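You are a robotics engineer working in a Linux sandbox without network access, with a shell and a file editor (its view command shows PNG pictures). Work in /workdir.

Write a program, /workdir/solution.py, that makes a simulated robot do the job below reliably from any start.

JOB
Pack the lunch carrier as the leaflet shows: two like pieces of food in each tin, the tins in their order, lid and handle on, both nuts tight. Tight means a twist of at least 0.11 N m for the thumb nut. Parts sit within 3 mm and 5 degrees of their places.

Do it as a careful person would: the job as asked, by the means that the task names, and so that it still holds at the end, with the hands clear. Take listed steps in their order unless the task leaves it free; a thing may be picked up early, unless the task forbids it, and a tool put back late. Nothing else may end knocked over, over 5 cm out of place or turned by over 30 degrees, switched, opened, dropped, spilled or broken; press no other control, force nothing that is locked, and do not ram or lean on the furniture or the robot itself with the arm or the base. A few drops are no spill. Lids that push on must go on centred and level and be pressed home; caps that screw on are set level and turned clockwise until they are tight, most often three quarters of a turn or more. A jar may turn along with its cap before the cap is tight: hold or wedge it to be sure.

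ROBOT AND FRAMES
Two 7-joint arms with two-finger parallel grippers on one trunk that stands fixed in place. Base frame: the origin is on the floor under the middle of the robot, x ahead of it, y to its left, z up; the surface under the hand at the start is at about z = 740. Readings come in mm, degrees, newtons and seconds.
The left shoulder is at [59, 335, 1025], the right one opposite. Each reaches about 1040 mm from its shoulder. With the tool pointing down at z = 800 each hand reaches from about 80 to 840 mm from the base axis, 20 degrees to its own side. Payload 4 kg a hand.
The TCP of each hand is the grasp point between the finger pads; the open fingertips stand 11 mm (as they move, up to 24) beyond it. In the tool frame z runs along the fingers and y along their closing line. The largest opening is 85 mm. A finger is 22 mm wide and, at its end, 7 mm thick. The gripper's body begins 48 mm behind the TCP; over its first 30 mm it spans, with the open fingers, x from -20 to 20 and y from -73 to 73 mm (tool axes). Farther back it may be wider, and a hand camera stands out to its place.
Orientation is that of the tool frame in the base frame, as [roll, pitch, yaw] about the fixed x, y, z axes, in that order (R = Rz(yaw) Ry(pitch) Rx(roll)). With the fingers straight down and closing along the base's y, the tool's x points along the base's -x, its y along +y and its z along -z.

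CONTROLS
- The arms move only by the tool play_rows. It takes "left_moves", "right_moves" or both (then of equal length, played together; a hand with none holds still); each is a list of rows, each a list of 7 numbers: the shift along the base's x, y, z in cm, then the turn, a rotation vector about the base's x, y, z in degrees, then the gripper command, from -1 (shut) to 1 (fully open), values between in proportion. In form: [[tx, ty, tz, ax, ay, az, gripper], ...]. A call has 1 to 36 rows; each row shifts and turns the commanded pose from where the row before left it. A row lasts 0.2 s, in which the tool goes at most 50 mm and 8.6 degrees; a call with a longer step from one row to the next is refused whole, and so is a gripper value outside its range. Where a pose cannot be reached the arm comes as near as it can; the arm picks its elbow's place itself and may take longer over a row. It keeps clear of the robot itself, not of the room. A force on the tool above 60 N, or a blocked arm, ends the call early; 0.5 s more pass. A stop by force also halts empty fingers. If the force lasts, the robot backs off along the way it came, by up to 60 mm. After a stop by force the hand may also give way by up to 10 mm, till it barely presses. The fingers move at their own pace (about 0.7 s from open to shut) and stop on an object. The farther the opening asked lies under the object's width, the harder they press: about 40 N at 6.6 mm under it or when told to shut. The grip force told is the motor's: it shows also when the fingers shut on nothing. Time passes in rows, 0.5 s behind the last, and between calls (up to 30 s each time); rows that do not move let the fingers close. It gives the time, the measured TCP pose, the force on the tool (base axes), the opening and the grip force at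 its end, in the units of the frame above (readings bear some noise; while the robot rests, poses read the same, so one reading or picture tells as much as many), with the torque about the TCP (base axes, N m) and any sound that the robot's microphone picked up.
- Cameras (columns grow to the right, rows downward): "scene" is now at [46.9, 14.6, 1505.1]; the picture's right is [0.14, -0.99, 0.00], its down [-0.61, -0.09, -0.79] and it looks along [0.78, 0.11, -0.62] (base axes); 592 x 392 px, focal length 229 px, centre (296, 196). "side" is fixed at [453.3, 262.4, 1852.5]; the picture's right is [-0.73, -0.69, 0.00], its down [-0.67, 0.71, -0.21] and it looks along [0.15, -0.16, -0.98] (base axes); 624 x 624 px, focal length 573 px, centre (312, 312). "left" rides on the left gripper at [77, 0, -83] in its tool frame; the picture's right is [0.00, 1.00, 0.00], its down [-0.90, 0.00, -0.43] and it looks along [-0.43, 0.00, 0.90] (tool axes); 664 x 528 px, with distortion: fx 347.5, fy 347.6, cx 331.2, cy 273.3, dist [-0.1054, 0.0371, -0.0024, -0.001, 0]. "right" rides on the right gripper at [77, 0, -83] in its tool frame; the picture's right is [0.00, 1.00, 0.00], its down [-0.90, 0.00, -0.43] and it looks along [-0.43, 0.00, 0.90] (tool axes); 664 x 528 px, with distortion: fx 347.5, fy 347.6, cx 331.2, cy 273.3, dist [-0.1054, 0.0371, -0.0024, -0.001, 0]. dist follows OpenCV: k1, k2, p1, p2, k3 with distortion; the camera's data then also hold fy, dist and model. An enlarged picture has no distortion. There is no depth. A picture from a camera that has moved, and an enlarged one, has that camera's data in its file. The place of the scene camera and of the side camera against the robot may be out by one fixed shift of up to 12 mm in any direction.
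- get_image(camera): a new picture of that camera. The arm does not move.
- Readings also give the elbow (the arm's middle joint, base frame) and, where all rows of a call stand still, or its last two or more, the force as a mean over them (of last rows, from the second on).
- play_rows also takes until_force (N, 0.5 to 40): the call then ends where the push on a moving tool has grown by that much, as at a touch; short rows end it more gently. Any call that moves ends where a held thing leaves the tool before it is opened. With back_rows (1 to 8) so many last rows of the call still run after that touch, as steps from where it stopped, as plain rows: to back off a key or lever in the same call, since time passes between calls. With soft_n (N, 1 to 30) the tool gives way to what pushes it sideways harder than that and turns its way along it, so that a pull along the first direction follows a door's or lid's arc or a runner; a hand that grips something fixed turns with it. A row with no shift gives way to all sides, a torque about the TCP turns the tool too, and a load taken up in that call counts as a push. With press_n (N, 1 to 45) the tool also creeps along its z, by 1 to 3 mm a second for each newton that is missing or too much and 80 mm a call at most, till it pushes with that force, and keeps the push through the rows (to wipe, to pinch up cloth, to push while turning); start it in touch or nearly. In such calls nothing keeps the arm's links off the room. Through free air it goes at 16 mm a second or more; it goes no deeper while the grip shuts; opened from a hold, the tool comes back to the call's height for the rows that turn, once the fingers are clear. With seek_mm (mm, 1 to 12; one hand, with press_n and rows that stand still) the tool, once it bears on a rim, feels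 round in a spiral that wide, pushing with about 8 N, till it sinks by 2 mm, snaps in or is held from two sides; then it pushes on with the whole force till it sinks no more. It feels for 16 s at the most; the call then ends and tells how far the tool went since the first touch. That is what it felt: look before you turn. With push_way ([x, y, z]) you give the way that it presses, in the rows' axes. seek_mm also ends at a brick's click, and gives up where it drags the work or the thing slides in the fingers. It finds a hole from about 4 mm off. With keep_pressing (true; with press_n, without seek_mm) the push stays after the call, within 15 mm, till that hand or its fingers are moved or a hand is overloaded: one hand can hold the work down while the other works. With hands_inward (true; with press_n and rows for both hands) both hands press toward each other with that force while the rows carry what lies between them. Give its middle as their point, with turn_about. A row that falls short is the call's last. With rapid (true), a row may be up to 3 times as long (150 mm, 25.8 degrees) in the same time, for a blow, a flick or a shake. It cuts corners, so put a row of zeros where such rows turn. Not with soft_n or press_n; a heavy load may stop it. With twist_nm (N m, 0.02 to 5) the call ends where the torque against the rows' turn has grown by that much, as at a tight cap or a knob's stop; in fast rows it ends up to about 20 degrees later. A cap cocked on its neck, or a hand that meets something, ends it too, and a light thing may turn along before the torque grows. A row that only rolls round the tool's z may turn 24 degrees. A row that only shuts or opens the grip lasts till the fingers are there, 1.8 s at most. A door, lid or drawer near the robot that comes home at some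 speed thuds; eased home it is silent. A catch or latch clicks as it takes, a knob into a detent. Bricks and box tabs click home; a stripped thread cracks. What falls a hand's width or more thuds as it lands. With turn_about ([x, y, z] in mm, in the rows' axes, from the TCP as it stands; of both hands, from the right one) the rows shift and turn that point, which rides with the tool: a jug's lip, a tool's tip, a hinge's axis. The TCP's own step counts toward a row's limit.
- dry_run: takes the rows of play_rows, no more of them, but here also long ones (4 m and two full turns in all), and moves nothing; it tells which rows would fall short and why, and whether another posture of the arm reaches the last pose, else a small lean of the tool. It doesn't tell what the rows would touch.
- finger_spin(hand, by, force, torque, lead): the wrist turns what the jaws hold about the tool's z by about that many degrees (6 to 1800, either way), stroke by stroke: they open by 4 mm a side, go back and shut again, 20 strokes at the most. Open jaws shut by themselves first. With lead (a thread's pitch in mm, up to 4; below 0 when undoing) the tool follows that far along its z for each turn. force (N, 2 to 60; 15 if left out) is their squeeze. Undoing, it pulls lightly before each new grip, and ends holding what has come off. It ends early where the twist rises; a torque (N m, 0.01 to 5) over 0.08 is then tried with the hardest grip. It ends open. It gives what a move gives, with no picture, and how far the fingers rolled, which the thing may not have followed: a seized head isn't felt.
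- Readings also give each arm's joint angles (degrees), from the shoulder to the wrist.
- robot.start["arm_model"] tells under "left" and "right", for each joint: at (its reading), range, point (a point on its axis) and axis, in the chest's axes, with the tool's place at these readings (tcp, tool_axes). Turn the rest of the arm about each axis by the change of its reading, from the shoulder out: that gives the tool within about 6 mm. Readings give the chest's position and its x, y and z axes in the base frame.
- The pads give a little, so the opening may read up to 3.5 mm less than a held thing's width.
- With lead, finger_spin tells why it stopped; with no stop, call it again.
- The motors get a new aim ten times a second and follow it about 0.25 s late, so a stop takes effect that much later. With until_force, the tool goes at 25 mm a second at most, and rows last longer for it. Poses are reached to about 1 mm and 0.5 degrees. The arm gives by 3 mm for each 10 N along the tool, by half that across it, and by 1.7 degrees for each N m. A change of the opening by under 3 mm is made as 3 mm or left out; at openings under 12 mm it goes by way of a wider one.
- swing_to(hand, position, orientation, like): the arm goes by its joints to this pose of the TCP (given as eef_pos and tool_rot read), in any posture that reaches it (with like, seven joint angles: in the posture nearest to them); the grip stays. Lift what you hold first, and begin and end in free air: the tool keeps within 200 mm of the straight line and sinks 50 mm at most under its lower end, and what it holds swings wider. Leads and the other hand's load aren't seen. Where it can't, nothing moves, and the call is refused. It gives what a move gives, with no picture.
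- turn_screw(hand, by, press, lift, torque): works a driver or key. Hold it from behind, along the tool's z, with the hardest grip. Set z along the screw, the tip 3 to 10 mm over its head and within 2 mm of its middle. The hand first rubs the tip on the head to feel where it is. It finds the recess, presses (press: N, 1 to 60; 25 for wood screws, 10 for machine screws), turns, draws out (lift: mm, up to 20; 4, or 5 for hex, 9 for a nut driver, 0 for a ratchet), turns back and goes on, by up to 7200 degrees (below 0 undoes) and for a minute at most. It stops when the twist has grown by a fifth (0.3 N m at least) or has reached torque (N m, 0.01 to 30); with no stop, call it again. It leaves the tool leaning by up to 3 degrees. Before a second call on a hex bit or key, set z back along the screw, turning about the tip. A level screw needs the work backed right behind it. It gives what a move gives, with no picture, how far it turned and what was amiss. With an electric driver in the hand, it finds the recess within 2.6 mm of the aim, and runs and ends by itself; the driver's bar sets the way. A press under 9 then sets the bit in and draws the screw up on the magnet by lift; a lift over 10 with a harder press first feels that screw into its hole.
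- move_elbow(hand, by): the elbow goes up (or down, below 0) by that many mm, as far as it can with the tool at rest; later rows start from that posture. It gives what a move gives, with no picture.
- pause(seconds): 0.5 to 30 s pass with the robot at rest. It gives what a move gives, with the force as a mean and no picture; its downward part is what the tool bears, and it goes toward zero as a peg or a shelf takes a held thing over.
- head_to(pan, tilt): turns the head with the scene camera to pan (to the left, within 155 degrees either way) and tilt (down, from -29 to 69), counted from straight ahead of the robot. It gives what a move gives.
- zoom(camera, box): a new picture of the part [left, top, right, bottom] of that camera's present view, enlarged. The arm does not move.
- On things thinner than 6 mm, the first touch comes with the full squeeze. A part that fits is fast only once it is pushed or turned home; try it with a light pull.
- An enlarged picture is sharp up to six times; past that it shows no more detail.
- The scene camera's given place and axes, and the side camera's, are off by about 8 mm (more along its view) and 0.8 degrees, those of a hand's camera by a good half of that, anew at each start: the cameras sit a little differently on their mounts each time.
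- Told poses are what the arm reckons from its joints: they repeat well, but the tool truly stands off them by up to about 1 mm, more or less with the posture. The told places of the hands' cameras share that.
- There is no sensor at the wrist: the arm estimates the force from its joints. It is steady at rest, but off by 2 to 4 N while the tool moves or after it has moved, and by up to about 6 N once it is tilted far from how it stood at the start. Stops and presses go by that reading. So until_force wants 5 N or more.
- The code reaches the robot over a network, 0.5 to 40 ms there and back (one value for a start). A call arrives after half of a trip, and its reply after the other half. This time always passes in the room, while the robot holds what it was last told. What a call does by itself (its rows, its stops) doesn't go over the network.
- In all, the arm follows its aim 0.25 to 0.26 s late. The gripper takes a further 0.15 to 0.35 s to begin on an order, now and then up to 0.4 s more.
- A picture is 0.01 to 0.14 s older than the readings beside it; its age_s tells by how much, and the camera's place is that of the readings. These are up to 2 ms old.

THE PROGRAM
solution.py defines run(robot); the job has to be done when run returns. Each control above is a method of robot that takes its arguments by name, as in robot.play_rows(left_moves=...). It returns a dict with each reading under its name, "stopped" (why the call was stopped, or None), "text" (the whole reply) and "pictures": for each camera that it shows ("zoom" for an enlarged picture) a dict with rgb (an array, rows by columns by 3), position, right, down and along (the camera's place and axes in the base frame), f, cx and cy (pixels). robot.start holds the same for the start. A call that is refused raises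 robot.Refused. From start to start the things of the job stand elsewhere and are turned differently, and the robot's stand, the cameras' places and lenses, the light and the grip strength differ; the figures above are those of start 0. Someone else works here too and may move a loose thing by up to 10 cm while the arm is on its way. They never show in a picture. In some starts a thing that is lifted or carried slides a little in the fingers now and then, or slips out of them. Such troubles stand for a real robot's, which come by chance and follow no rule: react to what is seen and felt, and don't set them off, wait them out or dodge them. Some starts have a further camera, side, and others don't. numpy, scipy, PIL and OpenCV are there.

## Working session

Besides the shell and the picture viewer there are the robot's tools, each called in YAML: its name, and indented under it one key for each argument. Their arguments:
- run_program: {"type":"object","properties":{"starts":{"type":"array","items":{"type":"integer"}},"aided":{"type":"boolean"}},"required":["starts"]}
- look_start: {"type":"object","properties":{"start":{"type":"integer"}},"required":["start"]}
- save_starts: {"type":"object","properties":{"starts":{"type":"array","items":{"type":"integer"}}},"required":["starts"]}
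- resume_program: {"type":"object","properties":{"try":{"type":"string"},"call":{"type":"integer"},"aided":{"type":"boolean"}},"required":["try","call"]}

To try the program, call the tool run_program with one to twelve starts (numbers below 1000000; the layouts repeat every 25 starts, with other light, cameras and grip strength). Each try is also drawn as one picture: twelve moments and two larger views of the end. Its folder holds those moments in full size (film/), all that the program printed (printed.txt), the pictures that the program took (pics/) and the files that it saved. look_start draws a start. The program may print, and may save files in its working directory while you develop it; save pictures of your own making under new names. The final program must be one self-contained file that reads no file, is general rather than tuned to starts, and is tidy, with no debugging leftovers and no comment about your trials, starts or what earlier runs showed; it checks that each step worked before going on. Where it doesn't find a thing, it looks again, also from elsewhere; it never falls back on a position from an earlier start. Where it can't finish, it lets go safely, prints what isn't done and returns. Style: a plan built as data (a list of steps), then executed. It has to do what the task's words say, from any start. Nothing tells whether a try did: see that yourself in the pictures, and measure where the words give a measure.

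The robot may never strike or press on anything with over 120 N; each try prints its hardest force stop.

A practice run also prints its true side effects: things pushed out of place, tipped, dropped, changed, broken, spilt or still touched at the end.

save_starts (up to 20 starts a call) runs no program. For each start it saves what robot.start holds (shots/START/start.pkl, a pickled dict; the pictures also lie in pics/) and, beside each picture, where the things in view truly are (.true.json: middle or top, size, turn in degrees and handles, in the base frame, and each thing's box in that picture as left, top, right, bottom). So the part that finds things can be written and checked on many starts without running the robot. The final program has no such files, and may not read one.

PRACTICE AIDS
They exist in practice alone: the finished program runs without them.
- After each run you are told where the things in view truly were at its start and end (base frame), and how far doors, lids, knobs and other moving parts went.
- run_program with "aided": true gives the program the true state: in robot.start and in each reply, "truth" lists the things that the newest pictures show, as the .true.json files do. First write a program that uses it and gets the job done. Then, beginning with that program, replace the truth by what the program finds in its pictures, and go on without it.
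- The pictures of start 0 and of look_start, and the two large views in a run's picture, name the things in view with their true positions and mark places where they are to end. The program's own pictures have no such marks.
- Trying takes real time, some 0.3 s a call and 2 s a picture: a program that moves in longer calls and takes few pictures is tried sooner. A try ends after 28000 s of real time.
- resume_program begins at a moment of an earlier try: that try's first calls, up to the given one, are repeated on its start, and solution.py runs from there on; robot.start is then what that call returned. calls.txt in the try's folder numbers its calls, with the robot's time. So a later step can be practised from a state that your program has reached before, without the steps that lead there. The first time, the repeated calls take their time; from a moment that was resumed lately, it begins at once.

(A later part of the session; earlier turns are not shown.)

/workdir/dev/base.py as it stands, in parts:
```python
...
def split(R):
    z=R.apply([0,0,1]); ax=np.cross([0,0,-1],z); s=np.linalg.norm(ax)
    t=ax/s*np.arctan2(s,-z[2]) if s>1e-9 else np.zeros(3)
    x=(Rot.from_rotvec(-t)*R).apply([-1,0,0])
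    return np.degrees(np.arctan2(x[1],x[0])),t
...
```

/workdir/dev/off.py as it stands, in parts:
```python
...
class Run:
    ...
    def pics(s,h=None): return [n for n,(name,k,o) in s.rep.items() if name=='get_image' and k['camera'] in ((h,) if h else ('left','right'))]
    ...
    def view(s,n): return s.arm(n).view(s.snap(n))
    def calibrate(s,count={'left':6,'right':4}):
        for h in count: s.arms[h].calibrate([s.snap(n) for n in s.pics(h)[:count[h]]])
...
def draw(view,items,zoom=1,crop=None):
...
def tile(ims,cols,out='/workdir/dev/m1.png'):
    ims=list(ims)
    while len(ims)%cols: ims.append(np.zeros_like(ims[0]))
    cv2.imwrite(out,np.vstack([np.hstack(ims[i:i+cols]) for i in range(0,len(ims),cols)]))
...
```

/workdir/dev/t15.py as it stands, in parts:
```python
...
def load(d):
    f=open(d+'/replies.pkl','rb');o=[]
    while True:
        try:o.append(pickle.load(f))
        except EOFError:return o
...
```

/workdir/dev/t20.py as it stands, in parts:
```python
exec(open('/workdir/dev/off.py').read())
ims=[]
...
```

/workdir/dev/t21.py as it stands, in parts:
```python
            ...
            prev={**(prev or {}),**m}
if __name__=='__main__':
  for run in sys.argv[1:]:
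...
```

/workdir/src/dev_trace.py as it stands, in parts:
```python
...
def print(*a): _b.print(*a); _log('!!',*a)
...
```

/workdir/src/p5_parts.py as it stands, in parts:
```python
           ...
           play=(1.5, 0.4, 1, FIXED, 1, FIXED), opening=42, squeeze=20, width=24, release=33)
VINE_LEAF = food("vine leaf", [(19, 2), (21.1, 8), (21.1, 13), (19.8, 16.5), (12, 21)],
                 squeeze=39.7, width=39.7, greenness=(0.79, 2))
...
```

```bash
cd /workdir; cat dev/off.py; cat dev/x_mess.py; cat src/dev_rec.py src/dev_trace.py; ls dev; grep -h '^XX' runs/030_start*/log.txt | cut -c1-170
```

```text
"""offline access to recorded runs"""
import sys, os, glob, pickle, json, time
src=''.join(open(f).read() for f in sorted(glob.glob('/workdir/src/p[0-9]_*.py')))
exec(compile(src,'sol','exec'))
np.set_printoptions(precision=2,suppress=True,linewidth=220)
class Run:
    def __init__(s,d):
        s.d=d if d.startswith('/') else '/workdir/runs/'+d; s.rep={}; s.read={}
        f=open(s.d+'/replies.pkl','rb'); last=None
        while True:
            try: n,name,k,o=pickle.load(f)
            except Exception: break
            if 'left_eef_pos' in o: last=o
            s.rep[n]=(name,k,o); s.read[n]=last
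        s.link=type('L',(),{})(); s.arms={h:Arm(s.link,h) for h in('left','right')}
        fs=sorted((f for f in glob.glob(s.d+'/pics/*.png') if not os.path.basename(f).startswith('000')),key=lambda f:int(os.path.basename(f).split('_')[0])); s.file=dict(zip([n for n in s.rep if n and s.rep[n][2]['pictures']],fs))
        s.start=int(s.d.split('start')[-1])
    def pics(s,h=None): return [n for n,(name,k,o) in s.rep.items() if name=='get_image' and k['camera'] in ((h,) if h else ('left','right'))]
    def reply(s,n):
        name,k,o=s.rep[n]; o=dict(o); o['pictures']={c:dict(p,rgb=cv2.imread(s.file[n])[...,::-1].copy()) for c,p in o['pictures'].items()} if n else {}
        return o
    def arm(s,n): return s.arms[s.rep[n][1]['camera']]
    def snap(s,n):
        s.link.readings=s.read[n]; s.link.call=lambda *a,**k: s.reply(n); return s.arm(n).snap()
    def view(s,n): return s.arm(n).view(s.snap(n))
    def calibrate(s,count={'left':6,'right':4}):
        for h in count: s.arms[h].calibrate([s.snap(n) for n in s.pics(h)[:count[h]]])
    def layout(s):
        out={}
        for f in glob.glob(f'/workdir/shots/{s.start%25}/pics/*.true.json'):
            for t in json.load(open(f))['things']: out[t['name'],tuple(t['centre'])]=t
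        return list(out.values())
def draw(view,items,zoom=1,crop=None):
    im=view.rgb[...,::-1].copy(); im[view.clear==0]=im[view.clear==0]*0.7+(50,0,0)
    im=cv2.resize(im,None,fx=zoom,fy=zoom,interpolation=cv2.INTER_CUBIC)
    for shape,T,*c in items:
        e=shape(view.eye(T)); uv=view.project(carried(T,e[:,:3]))
        for a in uv[view.shows(uv)]: cv2.circle(im,tuple(np.round(((a+.5)*zoom-.5)*8).astype(int)),8,c[0] if c else (0,255,0),-1,cv2.LINE_AA,3)
    if crop is not None:
        u,v=((view.project(np.array(crop[0],float))+.5)*zoom).astype(int); w=crop[1]; im=cv2.copyMakeBorder(im,w,w,w,w,cv2.BORDER_CONSTANT)[v:v+2*w,u:u+2*w]
    return im
def tile(ims,cols,out='/workdir/dev/m1.png'):
    ims=list(ims)
    while len(ims)%cols: ims.append(np.zeros_like(ims[0]))
    cv2.imwrite(out,np.vstack([np.hstack(ims[i:i+cols]) for i in range(0,len(ims),cols)]))
def show(T): return f'{place_of(T)} yaw {yaw_of(T):.1f} tilt {tilt_of(T):.1f}'

def _truth(thing,near):
    key={'nut':'thumb nut','lid':'lid','handle':'handle'}.get(thing.name,thing.name)
    return [t for n,l in _R[0].truth.items() for t in l if key in n]
def _mess(p):
    b=p.bench; rng=np.random.default_rng(int(abs(place_of(b.carrier.frame)[0]*100)))
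    order=[t for k in (NUT,KIBBEH,VINE_LEAF,BISCUIT,HANDLE,LID,TIN) for t in b.parts if t.kind is k]
    seen=set(); jobs=[]
    for t in order: jobs+= [(t,t.kind in FOODS and t.kind in seen)]; seen.add(t.kind)
    jobs+=[(t,False) for t in order if t.kind in (NUT,HANDLE)]
    done=set()
    for thing,tilted in jobs:
        if thing in done: continue
        try:
            places=free_places(b,thing); goal=places[np.argmin(apart(places,pose((680,place_of(thing.frame)[1],0)))+rng.uniform(0,80,len(places)))] if tilted else thing.frame
            if tilted: arm=p.take(thing,goal)
            else: arm=p.take(thing,raised(goal,0) if thing.kind not in FOODS else goal)
            h=rng.uniform(40,200 if thing.kind in(NUT,HANDLE,LID) else 140)
            if tilted:
                pt=place_of(goal)+(0,0,rng.uniform(55,110))
                arm.travel(pointing(pt,bearing(pt-arm.shoulder)+180+rng.uniform(-40,40),rng.uniform(45,62)),950)
                arm.set_jaws(thing.kind.opening)
            else:
                arm.move(arm.within_reach(raised(arm.tool,max(h-45,0))))
                arm.opening=thing.kind.opening
                side=rng.normal(0,1,2)*(rng.random()<.3)*15
                arm.play([[*side,12,0,0,0]]*4+[STILL])
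            drop=place_of(arm.tool@inv(arm.grip)); arm.load=None; drop[2]=TABLE
            arm.move(*arm.ladder(arm.tool,TRAVEL_HEIGHT+20))
            n0=_R[0].n; cands=[]
            tool=pointing(drop,bearing(drop-arm.shoulder)+180,15)
            for shift in spot(0,75)[::4]:
                arm.travel(overlook(arm,tool,drop+shift,TRAVEL_HEIGHT+20)); arm.snap(); cands=_truth(thing,drop) or cands
            twin=[o for o in b.parts if o is not thing and o.name==thing.name]
            cands=[t for t in cands if not any(norm(place_of(o.frame)[:2]-t['centre'][:2])<15 for o in twin)] or cands
            if not cands: _log('XX',thing.name,'gone'); thing.is_lost=True; done.add(thing); continue
            t=min(cands,key=lambda t:norm(drop-t['centre'])); c=np.array(t['centre'],float); n1=_R[0].n
            if t['foot_top_z'][0]<700: _log('XX',thing.name,'floor'); thing.is_lost=True; done.add(thing); continue
            thing.frame=pose((*c[:2],t['foot_top_z'][0]),(0,0,t['yaw']))
            top=max(o.frame[2,3]+o.kind.height for o in b.others() if apart(o.frame,thing.frame)<250+o.kind.radius-63)
            if thing.kind in (NUT,HANDLE,*FOODS) or t['tilt']>8: p.circle(arm,np.r_[c[:2],TABLE+10],max(top+45,TABLE+110,t['foot_top_z'][1]+45),65)
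            _log('XX',thing.name.replace(' ','_'),int(tilted),round(h),'far',n0,n1,_R[0].n,'drop',*drop[:2].round(),'true',*c,t['foot_top_z'][0],t['yaw'],t['tilt'],'moved',round(norm(c[:2]-drop[:2])))
            if t['tilt']>8: done.add(thing)
        except Trouble as e:
            _log('XX trouble',thing.name,e); done.add(thing)
            for a in p.arms: a.load=None
            p.recover()
_wd=way_down
def way_down(arm,bench,thing,grip,goal): return 0,goal@grip
PLAN=[PLAN[0],_step(Step('mess',_mess))]


# ---- development harness
import pickle as _pickle, builtins as _b, time as _time, traceback as _tb
np.set_printoptions(precision=1, suppress=True, linewidth=220)
_LOG = open('log.txt', 'w')
def _log(*a): _b.print(*a, file=_LOG, flush=True)
class _Rec:
    def __init__(s, robot):
        s.r = robot; s.start = robot.start; s.Refused = robot.Refused; s.n = 0; s.f = open('replies.pkl', 'wb'); s.truth = {}; s.t = 0; s.keep('start', {}, robot.start)
    def keep(s, name, k, o):
        d = dict(o); d['pictures'] = {c: {a: b for a, b in p.items() if a != 'rgb'} for c, p in (o.get('pictures') or {}).items()}
        _pickle.dump((s.n, name, k, d), s.f); s.f.flush(); s.t = o.get('time_s', s.t)
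        new = {}
        for t in o.get('truth') or []: new.setdefault(t['name'], []).append(t)
        s.truth = new if o.get('pictures') else s.truth
    def __getattr__(s, name):
        def f(**k):
            s.n += 1
            try: o = getattr(s.r, name)(**k)
            except s.Refused as e: _log(f'  #{s.n} {name} REFUSED {e}'); raise
            s.keep(name, k, o)
            if name != 'get_image' and 'left_eef_pos' in o:
                h = k.get('hand') or ('left' if 'left_moves' in k else 'right')
                extra = [l for l in o['text'].split('\n') if not l.startswith(('left', 'right', 'time_s', 'chest', 'head'))]
                opt = {a: b for a, b in k.items() if not a.endswith('moves') and name == 'play_rows'}
                _log(f"  #{s.n} {h[0]} {o['time_s']} n{len(k.get(h + '_moves', []))}", *[np.array(o[h + '_' + a]) for a in ('eef_pos', 'tool_rot', 'force')], 'Tz', o[h + '_torque'][2], 'g', o[h + '_finger_gap'], o[h + '_finger_force'], 'j7', o[h + '_joint angles'][6], opt or '', extra or '')
            return o
        return f
_fit=fit; _run=run; _R=[None]; _P=[None]
_NAMES={'tin_shape':' tin','frame_shape':'frame','lid_shape':'lid','handle_shape':'handle','nut_shape':'nut','shape':'frame','rods_shape':'frame','near_rod':'frame'}
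import sys as _sys
def _s(T): return f'{np.round(place_of(T),1)} y{yaw_of(T):.1f} t{tilt_of(T):.1f}'
def fit(shape,views,guess,spread,*a):
    f,q=_fit(shape,views,guess,spread,*a); who=_sys._getframe(1).f_code.co_name
    k=1
    while who in('confirm','settle','sits'): k+=1; who=_sys._getframe(k).f_code.co_name
    if who not in('locate','calibrate'):
        nm=_NAMES.get(shape.__name__); d=inv(guess)@f
        ts=[t for n,l in _R[0].truth.items() for t in l if (nm in n if nm else any(w in n for w in('vine','kibbeh','biscuit')))]
        tr=''
        if ts:
            h=lambda t:(t['foot_top_z'][1]-t['foot_top_z'][0])/2
            t=min(ts,key=lambda t:norm(np.array(t['centre'])-carried(f,np.array([[0,0,h(t)]]))[0]))
            e=carried(f,np.array([[0,0,h(t) if t['tilt']<3 else {' tin':20,'handle':31,'lid':14.5,'nut':8}.get(nm,11)]]))[0]-t['centre']
            tr=f"| err {e} yaw {wrap(yaw_of(f)-t['yaw'],180):.1f} ttilt {t['tilt']}"
        _log(f'     {who} {shape.__name__[:6]} v{len(views)} q{q:.2f} {_s(f)} d{place_of(d)}{turn_of(d)}',tr)
    return f,q
def print(*a): _b.print(*a); _log('!!',*a)
def _step(step):
    def act(p,*a):
        _P[0]=p; _log(f'== {step.title} #{_R[0].n} t{_R[0].t} cpu{_time.process_time():.0f}'); return step.action(p,*a)
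    return Step(step.title,act,step.arguments)
PLAN=[_step(s) for s in PLAN][:_LAST]
def run(robot):
    _R[0]=robot if isinstance(robot,_Rec) else _Rec(robot)
    try: _run(_R[0])
    except Exception: _log(_tb.format_exc()); _b.print(_tb.format_exc()[-600:])
    _log(f'== end #{_R[0].n} t{_R[0].t} cpu{_time.process_time():.0f}')
ba.py
base.py
bias.py
cal8_0.json
cal8_10.json
cal8_15.json
cal8_23.json
cal8_6.json
cal_0_left_cam.json
cal_0_left_tcp.json
cal_4_left_cam.json
cal_4_left_tcp.json
cal_6_left_cam.json
cal_6_left_tcp.json
colours.pkl
f0.png
f1.png
f2.png
f2.py
f3.png
f3.py
f4.png
fing.json
fit_fing.py
fit_tin.py
foodgr.py
fp.pkl
h0.png
h1.png
h2.png
h3.png
h4.png
jo.py
l0.png
l1.png
l2.png
l3.png
l4.png
leaves.png
lg.sh
m1.png
m2.png
m3.png
mont.py
off.py
res.pkl
scenes0.png
scenes1.png
scenes2.png
scr.py
src_022
src_028
stack.py
summ.py
summ.txt
t0.png
t1.png
t1.py
t10.py
t11.py
t12.py
t13.py
t14.py
t15.py
t16.py
t17.py
t18.py
t19.py
t2.png
t2.py
t20.py
t21.py
t22.py
t3.png
t3.py
t3b.py
t4.png
t4.py
t5.png
t5.py
t6.png
t6.py
t7.png
t7.py
t8.png
t8.py
t9.py
x_food.py
x_food2.py
x_food3.py
x_food4.py
x_mess.py
XX nut 0 103 far 38 46 54 drop 619.0 68.0 true 597.0 -10.0 748.0 740.0 7.0 0 moved 81
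XX nut 0 83 far 68 76 84 drop 748.0 361.0 true 763.0 283.0 748.0 740.0 -176.0 0 moved 79
XX kibbeh 0 114 far 100 108 116 drop 645.0 -169.0 true 644.0 -170.0 757.0 744.0 74.0 0 moved 1
XX kibbeh 1 80 far 132 140 148 drop 601.0 85.0 true 608.0 102.0 753.0 740.0 -44.0 0 moved 18
XX vine_leaf 0 110 far 164 172 180 drop 575.0 -245.0 true 573.0 -250.0 755.0 744.0 -21.0 0 moved 6
XX vine_leaf 1 128 far 196 204 212 drop 882.0 51.0 true 896.0 43.0 751.0 740.0 -21.0 0 moved 17
XX biscuit 0 46 far 228 236 244 drop 575.0 -169.0 true 575.0 -169.0 755.0 744.0 -49.0 0 moved 0
XX biscuit 1 121 far 260 268 276 drop 873.0 147.0 true 868.0 135.0 762.0 736.0 155.0 75 moved 13
XX handle 0 77 far 290 298 306 drop 853.0 -224.0 true 833.0 -264.0 753.0 736.0 -30.0 94 moved 45
XX lid 0 75 far 320 328 328 drop 843.0 -37.0 true 839.0 -51.0 754.0 740.0 78.0 0 moved 14
XX red_tin 0 65 far 342 350 350 drop 571.0 540.0 true 606.0 537.0 760.0 740.0 19.0 0 moved 35
XX yellow_tin 0 85 far 370 378 378 drop 883.0 229.0 true 870.0 233.0 760.0 740.0 -73.0 0 moved 13
XX green_tin 0 54 far 391 399 399 drop 587.0 277.0 true 588.0 299.0 760.0 740.0 -74.0 0 moved 22
XX nut 0 84 far 412 420 428 drop 597.0 -10.0 true 551.0 -12.0 748.0 740.0 -11.0 180 moved 46
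XX nut 0 142 far 442 450 458 drop 763.0 283.0 true 762.0 283.0 748.0 740.0 163.0 0 moved 1
XX nut 0 91 far 38 46 54 drop 383.0 292.0 true 507.0 356.0 752.0 735.0 -53.0 90 moved 139
XX nut 0 130 far 68 76 84 drop 786.0 -56.0 true 748.0 130.0 748.0 740.0 -157.0 180 moved 190
XX kibbeh 0 76 far 100 108 116 drop 568.0 -87.0 true 630.0 -95.0 765.0 739.0 77.0 29 moved 63
XX kibbeh 1 91 far 132 140 148 drop 809.0 -103.0 true 768.0 -118.0 753.0 740.0 -93.0 180 moved 43
XX vine_leaf 0 96 far 164 172 180 drop 603.0 -180.0 true 604.0 -183.0 755.0 744.0 -6.0 0 moved 3
XX vine_leaf 1 133 far 196 204 212 drop 604.0 114.0 true 612.0 122.0 751.0 740.0 47.0 0 moved 11
XX biscuit 0 136 far 228 236 244 drop 594.0 -107.0 true 587.0 -93.0 755.0 744.0 -42.0 0 moved 15
XX biscuit 1 51 far 260 268 276 drop 868.0 143.0 true 825.0 143.0 751.0 740.0 130.0 180 moved 43
XX trouble handle there is no free place for the handle
XX lid 0 175 far 291 299 299 drop 826.0 18.0 true 829.0 19.0 754.0 740.0 177.0 0 moved 3
XX red_tin 0 72 far 312 320 320 drop 777.0 615.0 true 774.0 608.0 760.0 740.0 -19.0 0 moved 8
XX yellow_tin 0 44 far 333 341 341 drop 781.0 391.0 true 777.0 390.0 760.0 740.0 -91.0 0 moved 5
XX green_tin 0 85 far 354 362 362 drop 609.0 394.0 true 604.0 395.0 760.0 740.0 -92.0 0 moved 5
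XX nut 0 51 far 38 46 54 drop 592.0 205.0 true 596.0 168.0 748.0 740.0 8.0 180 moved 37
XX nut 0 105 far 68 76 84 drop 660.0 376.0 true 689.0 406.0 748.0 740.0 -88.0 180 moved 42
XX kibbeh 0 94 far 100 108 116 drop 581.0 -70.0 true 601.0 5.0 758.0 739.0 -137.0 168 moved 78
XX kibbeh 1 116 far 132 140 148 drop 799.0 101.0 true 777.0 135.0 754.0 734.0 -102.0 168 moved 41
XX vine_leaf 0 46 far 164 172 180 drop 582.0 69.0 true 581.0 67.0 755.0 744.0 33.0 0 moved 2
XX vine_leaf 1 90 far 196 204 212 drop 719.0 -144.0 true 738.0 -156.0 751.0 740.0 3.0 0 moved 23
XX biscuit 0 67 far 228 236 244 drop 588.0 -81.0 true 589.0 -80.0 755.0 744.0 112.0 0 moved 1
XX biscuit 1 66 far 260 268 276 drop 671.0 -204.0 true 659.0 -201.0 763.0 734.0 -65.0 74 moved 12
XX trouble handle there is no free place for the handle
XX lid 0 40 far 291 299 299 drop 760.0 -3.0 true 753.0 -11.0 754.0 740.0 -87.0 0 moved 11
XX red_tin 0 136 far 312 320 320 drop 604.0 593.0 true 636.0 629.0 760.0 740.0 -104.0 0 moved 48
XX yellow_tin 0 125 far 333 341 349 drop 755.0 341.0 true 643.0 436.0 769.0 734.0 -82.0 9 moved 146
XX green_tin 0 45 far 363 371 371 drop 539.0 354.0 true 540.0 354.0 760.0 740.0 -88.0 0 moved 1
XX nut 0 155 far 38 46 54 drop 529.0 87.0 true 529.0 69.0 752.0 735.0 -4.0 90 moved 18
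XX nut 0 50 far 68 76 84 drop 914.0 -4.0 true 848.0 -10.0 748.0 740.0 171.0 180 moved 66
XX kibbeh 0 95 far 100 108 116 drop 604.0 -214.0 true 603.0 -214.0 757.0 744.0 74.0 0 moved 1
XX kibbeh 1 80 far 132 140 148 drop 731.0 -235.0 true 689.0 -219.0 754.0 734.0 -62.0 168 moved 45
XX vine_leaf 0 44 far 164 172 180 drop 600.0 -140.0 true 602.0 -138.0 755.0 744.0 32.0 0 moved 2
XX vine_leaf 1 66 far 196 204 212 drop 747.0 -325.0 true 768.0 -335.0 751.0 740.0 -77.0 0 moved 23
XX biscuit 0 107 far 228 236 244 drop 534.0 -217.0 true 534.0 -217.0 755.0 744.0 -47.0 0 moved 0
XX biscuit 1 48 far 260 268 276 drop 674.0 -15.0 true 631.0 -26.0 751.0 740.0 63.0 180 moved 44
XX trouble handle there is no free place for the handle
XX lid 0 125 far 298 306 306 drop 876.0 -84.0 true 856.0 -100.0 754.0 740.0 -102.0 0 moved 26
XX red_tin 0 102 far 320 328 328 drop 616.0 547.0 true 611.0 544.0 760.0 740.0 5.0 0 moved 6
XX yellow_tin 0 115 far 341 349 349 drop 790.0 278.0 true 781.0 280.0 760.0 740.0 89.0 0 moved 10
XX green_tin 0 88 far 362 370 370 drop 558.0 309.0 true 558.0 306.0 760.0 740.0 -33.0 0 moved 3
XX nut 0 61 far 38 46 54 drop 594.0 263.0 true 596.0 303.0 748.0 740.0 16.0 180 moved 40
XX nut 0 78 far 68 76 84 drop 618.0 134.0 true 602.0 106.0 748.0 740.0 -168.0 180 moved 32
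XX kibbeh 0 67 far 100 108 116 drop 652.0 -13.0 true 667.0 -37.0 757.0 744.0 77.0 0 moved 28
XX kibbeh 1 89 far 132 140 148 drop 805.0 -133.0 true 822.0 -139.0 753.0 740.0 -58.0 0 moved 18
XX vine_leaf 0 115 far 164 172 180 drop 607.0 -141.0 true 610.0 -144.0 755.0 744.0 2.0 0 moved 4
XX vine_leaf 1 49 far 196 204 212 drop 628.0 200.0 true 571.0 157.0 751.0 740.0 169.0 180 moved 71
XX biscuit 0 66 far 228 236 244 drop 595.0 -66.0 true 595.0 -67.0 755.0 744.0 -38.0 0 moved 1
XX biscuit 1 81 far 260 268 276 drop 660.0 240.0 true 619.0 230.0 751.0 740.0 37.0 180 moved 42
XX trouble handle there is no free place for the handle
XX trouble lid the left arm stopped in row 4 (left hand): the held thing left the tool; the commanded pose is now the measured one
XX red_tin 0 59 far 305 313 313 drop 757.0 662.0 true 725.0 649.0 760.0 740.0 150.0 0 moved 35
XX yellow_tin 0 102 far 326 334 334 drop 788.0 423.0 true 783.0 423.0 760.0 740.0 -87.0 0 moved 5
XX green_tin 0 121 far 347 355 355 drop 580.0 439.0 true 584.0 439.0 760.0 740.0 -86.0 0 moved 4
XX nut 0 126 far 38 46 54 drop 494.0 49.0 true 521.0 147.0 752.0 735.0 47.0 90 moved 102
XX nut 0 96 far 68 76 84 drop 774.0 157.0 true 818.0 193.0 748.0 740.0 -124.0 180 moved 57
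XX kibbeh 0 88 far 100 108 116 drop 580.0 -171.0 true 593.0 -160.0 757.0 744.0 56.0 0 moved 17
XX kibbeh 1 134 far 139 147 155 drop 728.0 -186.0 true 696.0 -151.0 754.0 734.0 104.0 168 moved 47
XX vine_leaf 0 79 far 171 179 187 drop 587.0 -96.0 true 587.0 -96.0 755.0 744.0 22.0 0 moved 0
XX vine_leaf 1 74 far 203 211 219 drop 707.0 -262.0 true 725.0 -278.0 751.0 740.0 -21.0 0 moved 24
XX biscuit 0 135 far 235 243 251 drop 510.0 -164.0 true 507.0 -164.0 755.0 744.0 -53.0 0 moved 3
XX biscuit 1 115 far 267 275 283 drop 838.0 -167.0 true 825.0 -169.0 762.0 735.0 97.0 77 moved 14
XX trouble handle there is no free place for the handle
XX lid 0 177 far 298 306 306 drop 727.0 -34.0 true 728.0 -39.0 754.0 740.0 -173.0 0 moved 5
XX red_tin 0 61 far 320 328 328 drop 750.0 505.0 true 745.0 504.0 760.0 740.0 -90.0 0 moved 5
XX yellow_tin 0 117 far 341 349 349 drop 681.0 174.0 true 705.0 236.0 760.0 740.0 -93.0 0 moved 67
XX green_tin 0 76 far 362 370 370 drop 559.0 377.0 true 561.0 372.0 760.0 740.0 1.0 0 moved 6
```

```bash
cd /workdir/dev; export OMP_NUM_THREADS=1; cat > t23.py <<'E'
exec(open('/workdir/dev/off.py').read())
def drops():
    out=[]
    for d in sorted(glob.glob('/workdir/runs/030_start*')):
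        r=Run(d); r.calibrate()
        for l in open(d+'/log.txt'):
            w=l.split()
            if w and w[0]=='XX' and 'far' in w:
                n0,n1,n2=map(int,w[5:8])
                out.append(dict(r=r,name=w[1].replace('_',' '),far=[n for n in r.pics() if n0<n<=n1],near=[n for n in r.pics() if n1<n<=n2],drop=np.array([float(w[9]),float(w[10]),740]),c=np.array(list(map(float,w[12:15]))),foot=float(w[15]),yaw=float(w[16]),tilt=float(w[17])))
    return out
if __name__=='__main__':
    D=drops(); ims=[]
    for d in D:
        if d['name']=='nut' and (d['tilt']==90 or len(ims)<24):
            for n in d['near']:
                v=d['r'].view(n); im=draw(v,[],3,(d['c'],100)); cv2.putText(im,str(d['tilt']),(3,15),0,.5,(0,255,0)); ims.append(im)
    tile(ims[:40],8)
E
python3 t23.py
```

```text
(no output)
```

View /workdir/dev/m1.png

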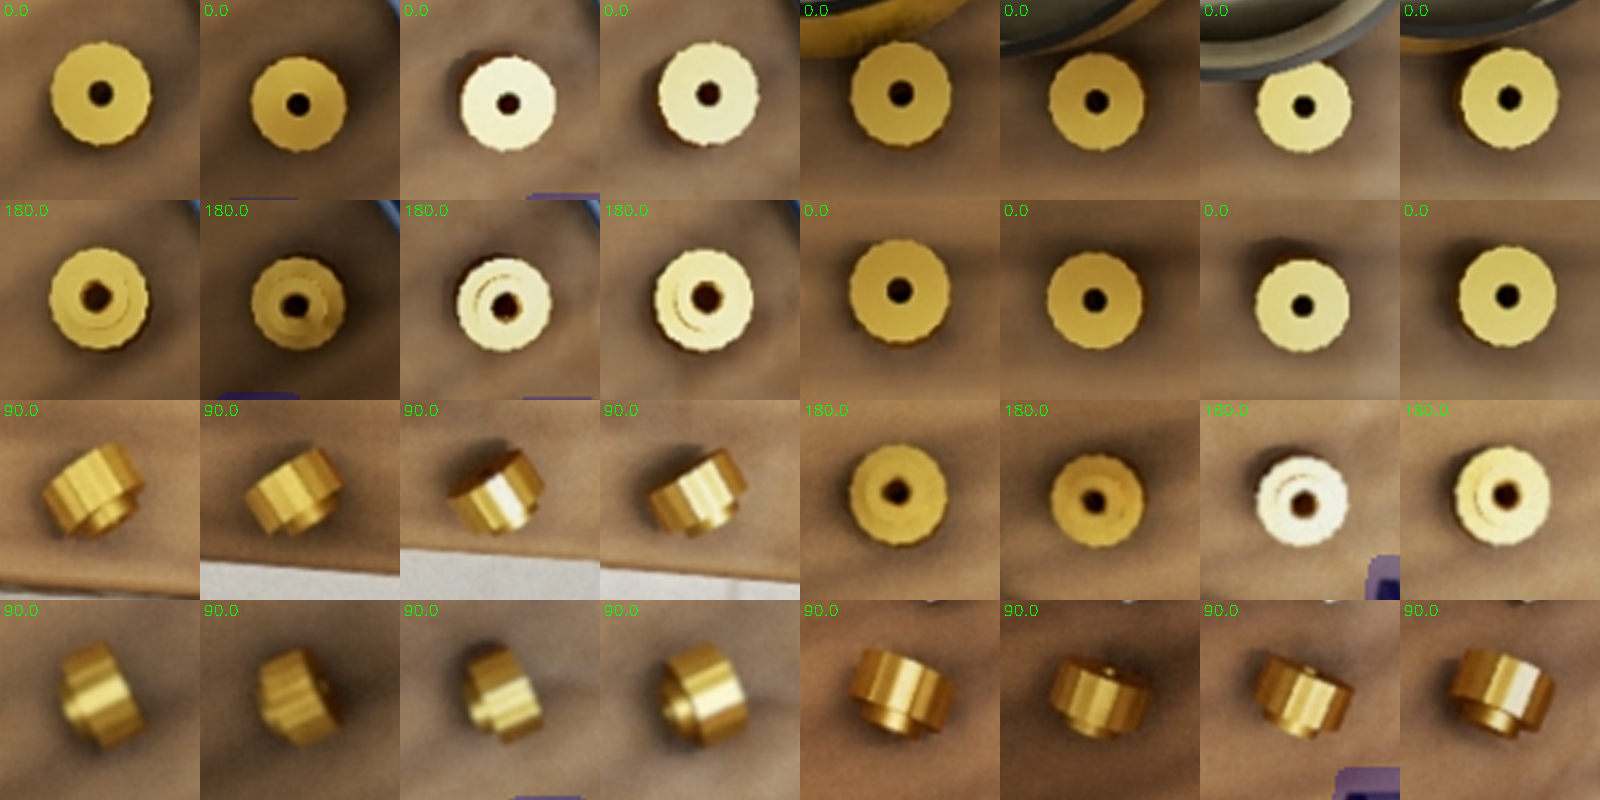

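```bash
cd /workdir/dev; export OMP_NUM_THREADS=1; cat > t24.py <<'E'
__name__='x'; exec(open('/workdir/dev/t23.py').read())
D=drops(); ims=[]
for d in D:
    if d['name'] in('kibbeh','biscuit','vine leaf') and (d['tilt']>0 or d['r'].start==3):
        for n in d['near'][::2]:
            v=d['r'].view(n); im=draw(v,[],2,(d['c'],100)); cv2.putText(im,d['name']+str(d['tilt']),(3,15),0,.5,(0,255,0)); ims.append(im)
tile(ims[:40],8)
ims=[]
for d in D:
    if d['name']=='handle' or d['name'].endswith('tin') and d['tilt']>0:
        for n in d['near']:
            v=d['r'].view(n); ims.append(cv2.resize(draw(v,[],1),None,fx=.7,fy=.7,interpolation=cv2.INTER_AREA))
tile(ims,4,'m2.png')
E
python3 t24.py
```

```text
(no output)
```

View /workdir/dev/m1.png

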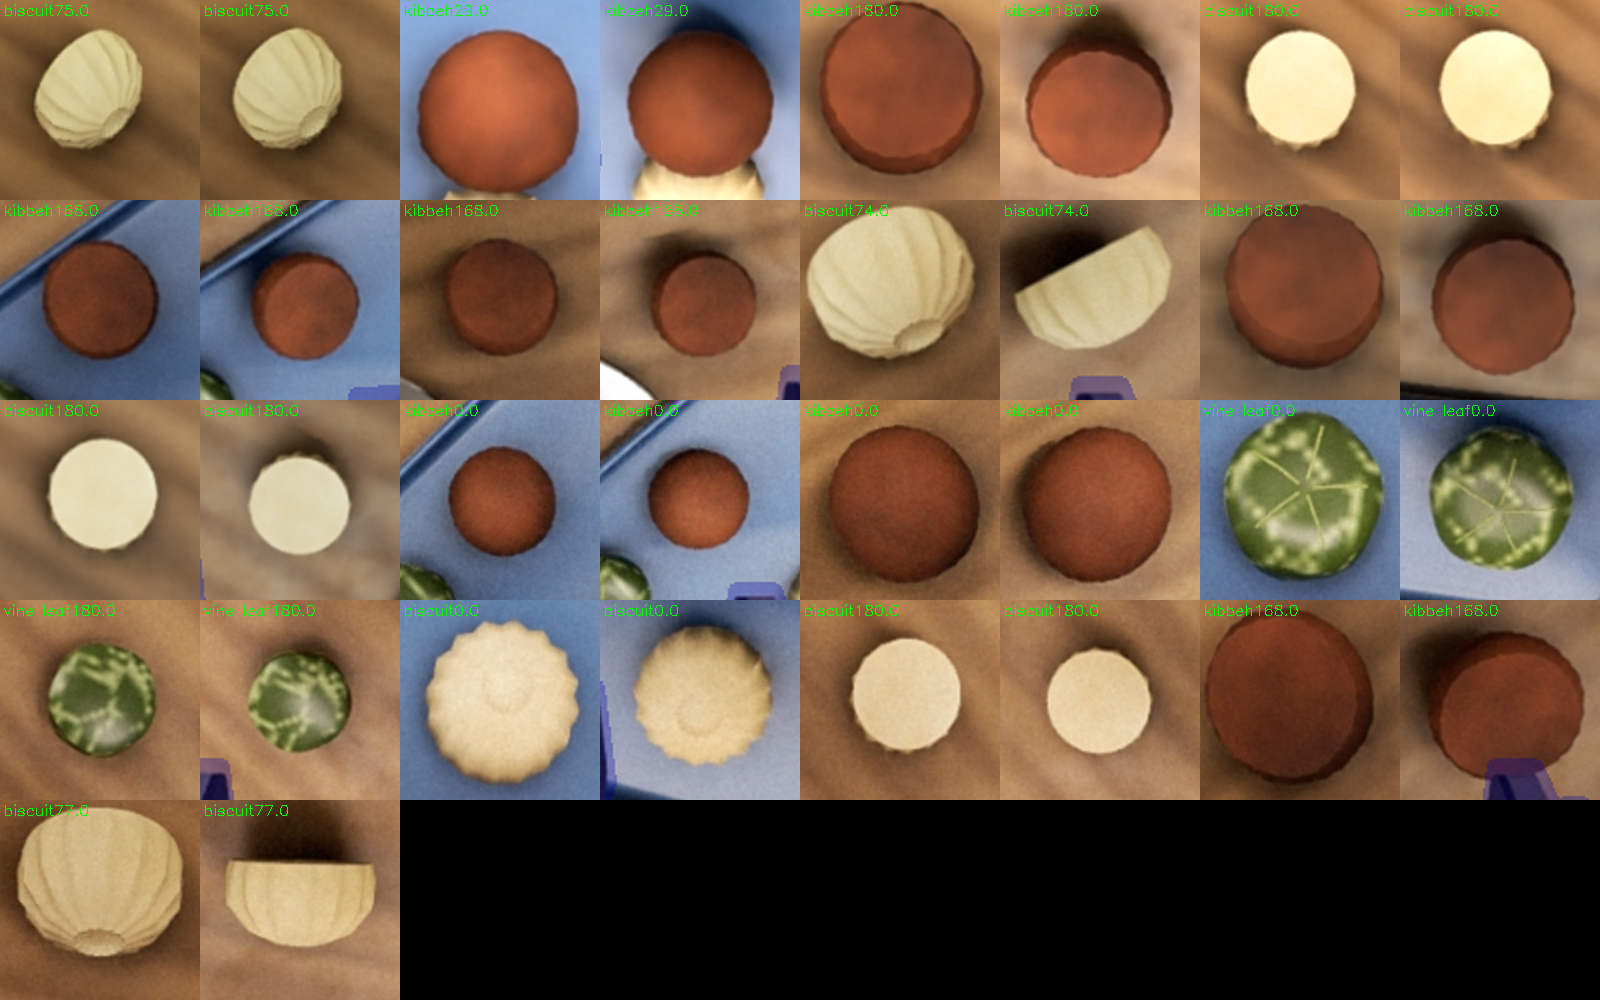

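View /workdir/dev/m2.png

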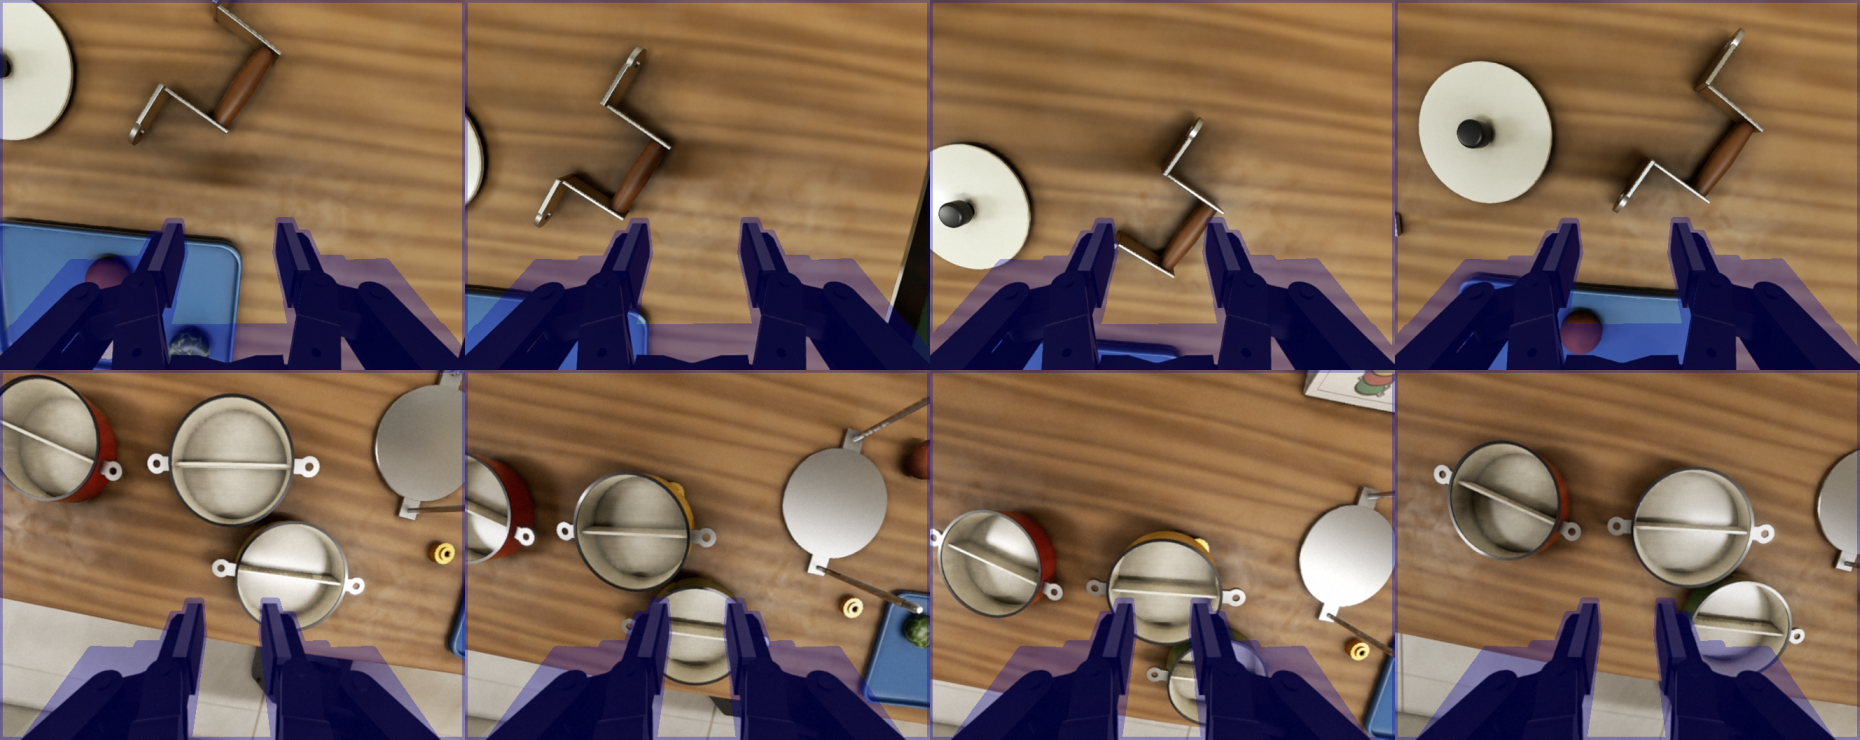

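```bash
cd /workdir/dev; export OMP_NUM_THREADS=1; cp -r ../src src_030; cat > t25.py <<'E'
__name__='x'; exec(open('/workdir/dev/t23.py').read())
D=drops()
d=D[0]; r=d['r']; print(r.rep[d['far'][0]][2]['truth'][0])
for t in r.rep[d['far'][0]][2]['truth']: print(t['name'],t['centre'],t['size'],t['yaw'],t['tilt'])
for d in D:
    if d['tilt']>0:
        n=(d['near'] or d['far'])[0]; t=min(d['r'].rep[n][2]['truth'],key=lambda t:norm(d['c']-t['centre'])); print({k:v for k,v in t.items() if k not in('box',)})
E
python3 t25.py | cut -c1-260 | head -50; grep -h -m2 -A3 dry_run ../runs/*/calls.txt | head -5 | cut -c1-300; python3 - <<'E'
import pickle,glob
c=0
for f in sorted(glob.glob('/workdir/runs/*/replies.pkl')):
    h=open(f,'rb')
    while True:
        try: x=pickle.load(h)
        except Exception: break
        if len(x)==4 and x[1]=='dry_run' and c<6: c+=1; print(f,{k:str(v)[:400] for k,v in x[3].items()})
E
```

```text
{'name': 'carrier frame', 'centre': [735.0, 100.0, 813.0], 'size': [168.0, 126.0, 147.0], 'yaw': -90.0, 'tilt': 0, 'foot_top_z': [740.0, 886.0]}
carrier frame [735.0, 100.0, 813.0] [168.0, 126.0, 147.0] -90.0 0
green tin [587.0, 306.0, 760.0] [169.0, 121.0, 40.0] -75.0 0
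stuffed vine leaf [575.0, -245.0, 755.0] [43.0, 43.0, 22.0] -10.0 0
stuffed vine leaf [645.0, -95.0, 755.0] [43.0, 43.0, 22.0] 30.0 0
red tin [618.0, 531.0, 760.0] [169.0, 121.0, 40.0] 19.0 0
kibbeh dome [575.0, -95.0, 757.0] [43.0, 43.0, 27.0] -90.0 0
kibbeh dome [645.0, -170.0, 757.0] [43.0, 43.0, 27.0] 70.0 0
yellow tin [836.0, 301.0, 760.0] [169.0, 121.0, 40.0] -78.0 0
semolina biscuit [575.0, -170.0, 755.0] [43.0, 43.0, 22.0] -50.0 0
semolina biscuit [645.0, -245.0, 755.0] [43.0, 43.0, 22.0] 110.0 0
carrier lid [827.0, -78.0, 754.0] [120.0, 120.0, 29.0] 79.0 0
carrier handle [854.0, -225.0, 771.0] [175.0, 30.0, 62.0] -28.0 0
thumb nut [706.0, 338.0, 748.0] [25.0, 25.0, 16.0] -123.0 0
thumb nut [597.0, -10.0, 748.0] [25.0, 25.0, 16.0] 7.0 0
blue platter [610.0, -170.0, 746.0] [250.0, 160.0, 12.0] -90.0 0
{'name': 'semolina biscuit', 'centre': [868.0, 135.0, 762.0], 'size': [43.0, 43.0, 22.0], 'yaw': 155.0, 'tilt': 75, 'foot_top_z': [736.0, 789.0]}
{'name': 'carrier handle', 'centre': [833.0, -264.0, 753.0], 'size': [175.0, 30.0, 62.0], 'yaw': -30.0, 'tilt': 94, 'foot_top_z': [736.0, 770.0]}
{'name': 'thumb nut', 'centre': [551.0, -12.0, 748.0], 'size': [25.0, 25.0, 16.0], 'yaw': -11.0, 'tilt': 180, 'foot_top_z': [740.0, 756.0]}
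{'name': 'thumb nut', 'centre': [507.0, 356.0, 752.0], 'size': [25.0, 25.0, 16.0], 'yaw': -53.0, 'tilt': 90, 'foot_top_z': [735.0, 768.0]}
{'name': 'thumb nut', 'centre': [748.0, 130.0, 748.0], 'size': [25.0, 25.0, 16.0], 'yaw': -157.0, 'tilt': 180, 'foot_top_z': [740.0, 756.0]}
{'name': 'kibbeh dome', 'centre': [630.0, -95.0, 765.0], 'size': [43.0, 43.0, 27.0], 'yaw': 77.0, 'tilt': 29, 'foot_top_z': [739.0, 791.0]}
{'name': 'kibbeh dome', 'centre': [768.0, -118.0, 753.0], 'size': [43.0, 43.0, 27.0], 'yaw': -93.0, 'tilt': 180, 'foot_top_z': [740.0, 767.0]}
{'name': 'semolina biscuit', 'centre': [825.0, 143.0, 751.0], 'size': [43.0, 43.0, 22.0], 'yaw': 130.0, 'tilt': 180, 'foot_top_z': [740.0, 762.0]}
{'name': 'thumb nut', 'centre': [596.0, 168.0, 748.0], 'size': [25.0, 25.0, 16.0], 'yaw': 8.0, 'tilt': 180, 'foot_top_z': [740.0, 756.0]}
{'name': 'thumb nut', 'centre': [689.0, 406.0, 748.0], 'size': [25.0, 25.0, 16.0], 'yaw': -88.0, 'tilt': 180, 'foot_top_z': [740.0, 756.0]}
{'name': 'kibbeh dome', 'centre': [601.0, 5.0, 758.0], 'size': [43.0, 43.0, 27.0], 'yaw': -137.0, 'tilt': 168, 'foot_top_z': [739.0, 776.0]}
{'name': 'kibbeh dome', 'centre': [777.0, 135.0, 754.0], 'size': [43.0, 43.0, 27.0], 'yaw': -102.0, 'tilt': 168, 'foot_top_z': [734.0, 773.0]}
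{'name': 'semolina biscuit', 'centre': [659.0, -201.0, 763.0], 'size': [43.0, 43.0, 22.0], 'yaw': -65.0, 'tilt': 74, 'foot_top_z': [734.0, 791.0]}
{'name': 'yellow tin', 'centre': [643.0, 436.0, 769.0], 'size': [169.0, 121.0, 40.0], 'yaw': -82.0, 'tilt': 9, 'foot_top_z': [734.0, 804.0]}
{'name': 'thumb nut', 'centre': [529.0, 69.0, 752.0], 'size': [25.0, 25.0, 16.0], 'yaw': -4.0, 'tilt': 90, 'foot_top_z': [735.0, 768.0]}
{'name': 'thumb nut', 'centre': [848.0, -10.0, 748.0], 'size': [25.0, 25.0, 16.0], 'yaw': 171.0, 'tilt': 180, 'foot_top_z': [740.0, 756.0]}
{'name': 'kibbeh dome', 'centre': [689.0, -219.0, 754.0], 'size': [43.0, 43.0, 27.0], 'yaw': -62.0, 'tilt': 168, 'foot_top_z': [734.0, 773.0]}
{'name': 'semolina biscuit', 'centre': [631.0, -26.0, 751.0], 'size': [43.0, 43.0, 22.0], 'yaw': 63.0, 'tilt': 180, 'foot_top_z': [740.0, 762.0]}
{'name': 'thumb nut', 'centre': [596.0, 303.0, 748.0], 'size': [25.0, 25.0, 16.0], 'yaw': 16.0, 'tilt': 180, 'foot_top_z': [740.0, 756.0]}
{'name': 'thumb nut', 'centre': [602.0, 106.0, 748.0], 'size': [25.0, 25.0, 16.0], 'yaw': -168.0, 'tilt': 180, 'foot_top_z': [740.0, 756.0]}
{'name': 'stuffed vine leaf', 'centre': [571.0, 157.0, 751.0], 'size': [43.0, 43.0, 22.0], 'yaw': 169.0, 'tilt': 180, 'foot_top_z': [740.0, 761.0]}
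{'name': 'semolina biscuit', 'centre': [619.0, 230.0, 751.0], 'size': [43.0, 43.0, 22.0], 'yaw': 37.0, 'tilt': 180, 'foot_top_z': [740.0, 762.0]}
{'name': 'thumb nut', 'centre': [521.0, 147.0, 752.0], 'size': [25.0, 25.0, 16.0], 'yaw': 47.0, 'tilt': 90, 'foot_top_z': [735.0, 768.0]}
{'name': 'thumb nut', 'centre': [818.0, 193.0, 748.0], 'size': [25.0, 25.0, 16.0], 'yaw': -124.0, 'tilt': 180, 'foot_top_z': [740.0, 756.0]}
{'name': 'kibbeh dome', 'centre': [696.0, -151.0, 754.0], 'size': [43.0, 43.0, 27.0], 'yaw': 104.0, 'tilt': 168, 'foot_top_z': [734.0, 773.0]}
{'name': 'semolina biscuit', 'centre': [825.0, -169.0, 762.0], 'size': [43.0, 43.0, 22.0], 'yaw': 97.0, 'tilt': 77, 'foot_top_z': [735.0, 790.0]}
21 15.4 s dry_run
22 15.4 s dry_run
23 18.4 s play_rows
24 18.4 s zoom
25 20.3 s play_rows
```

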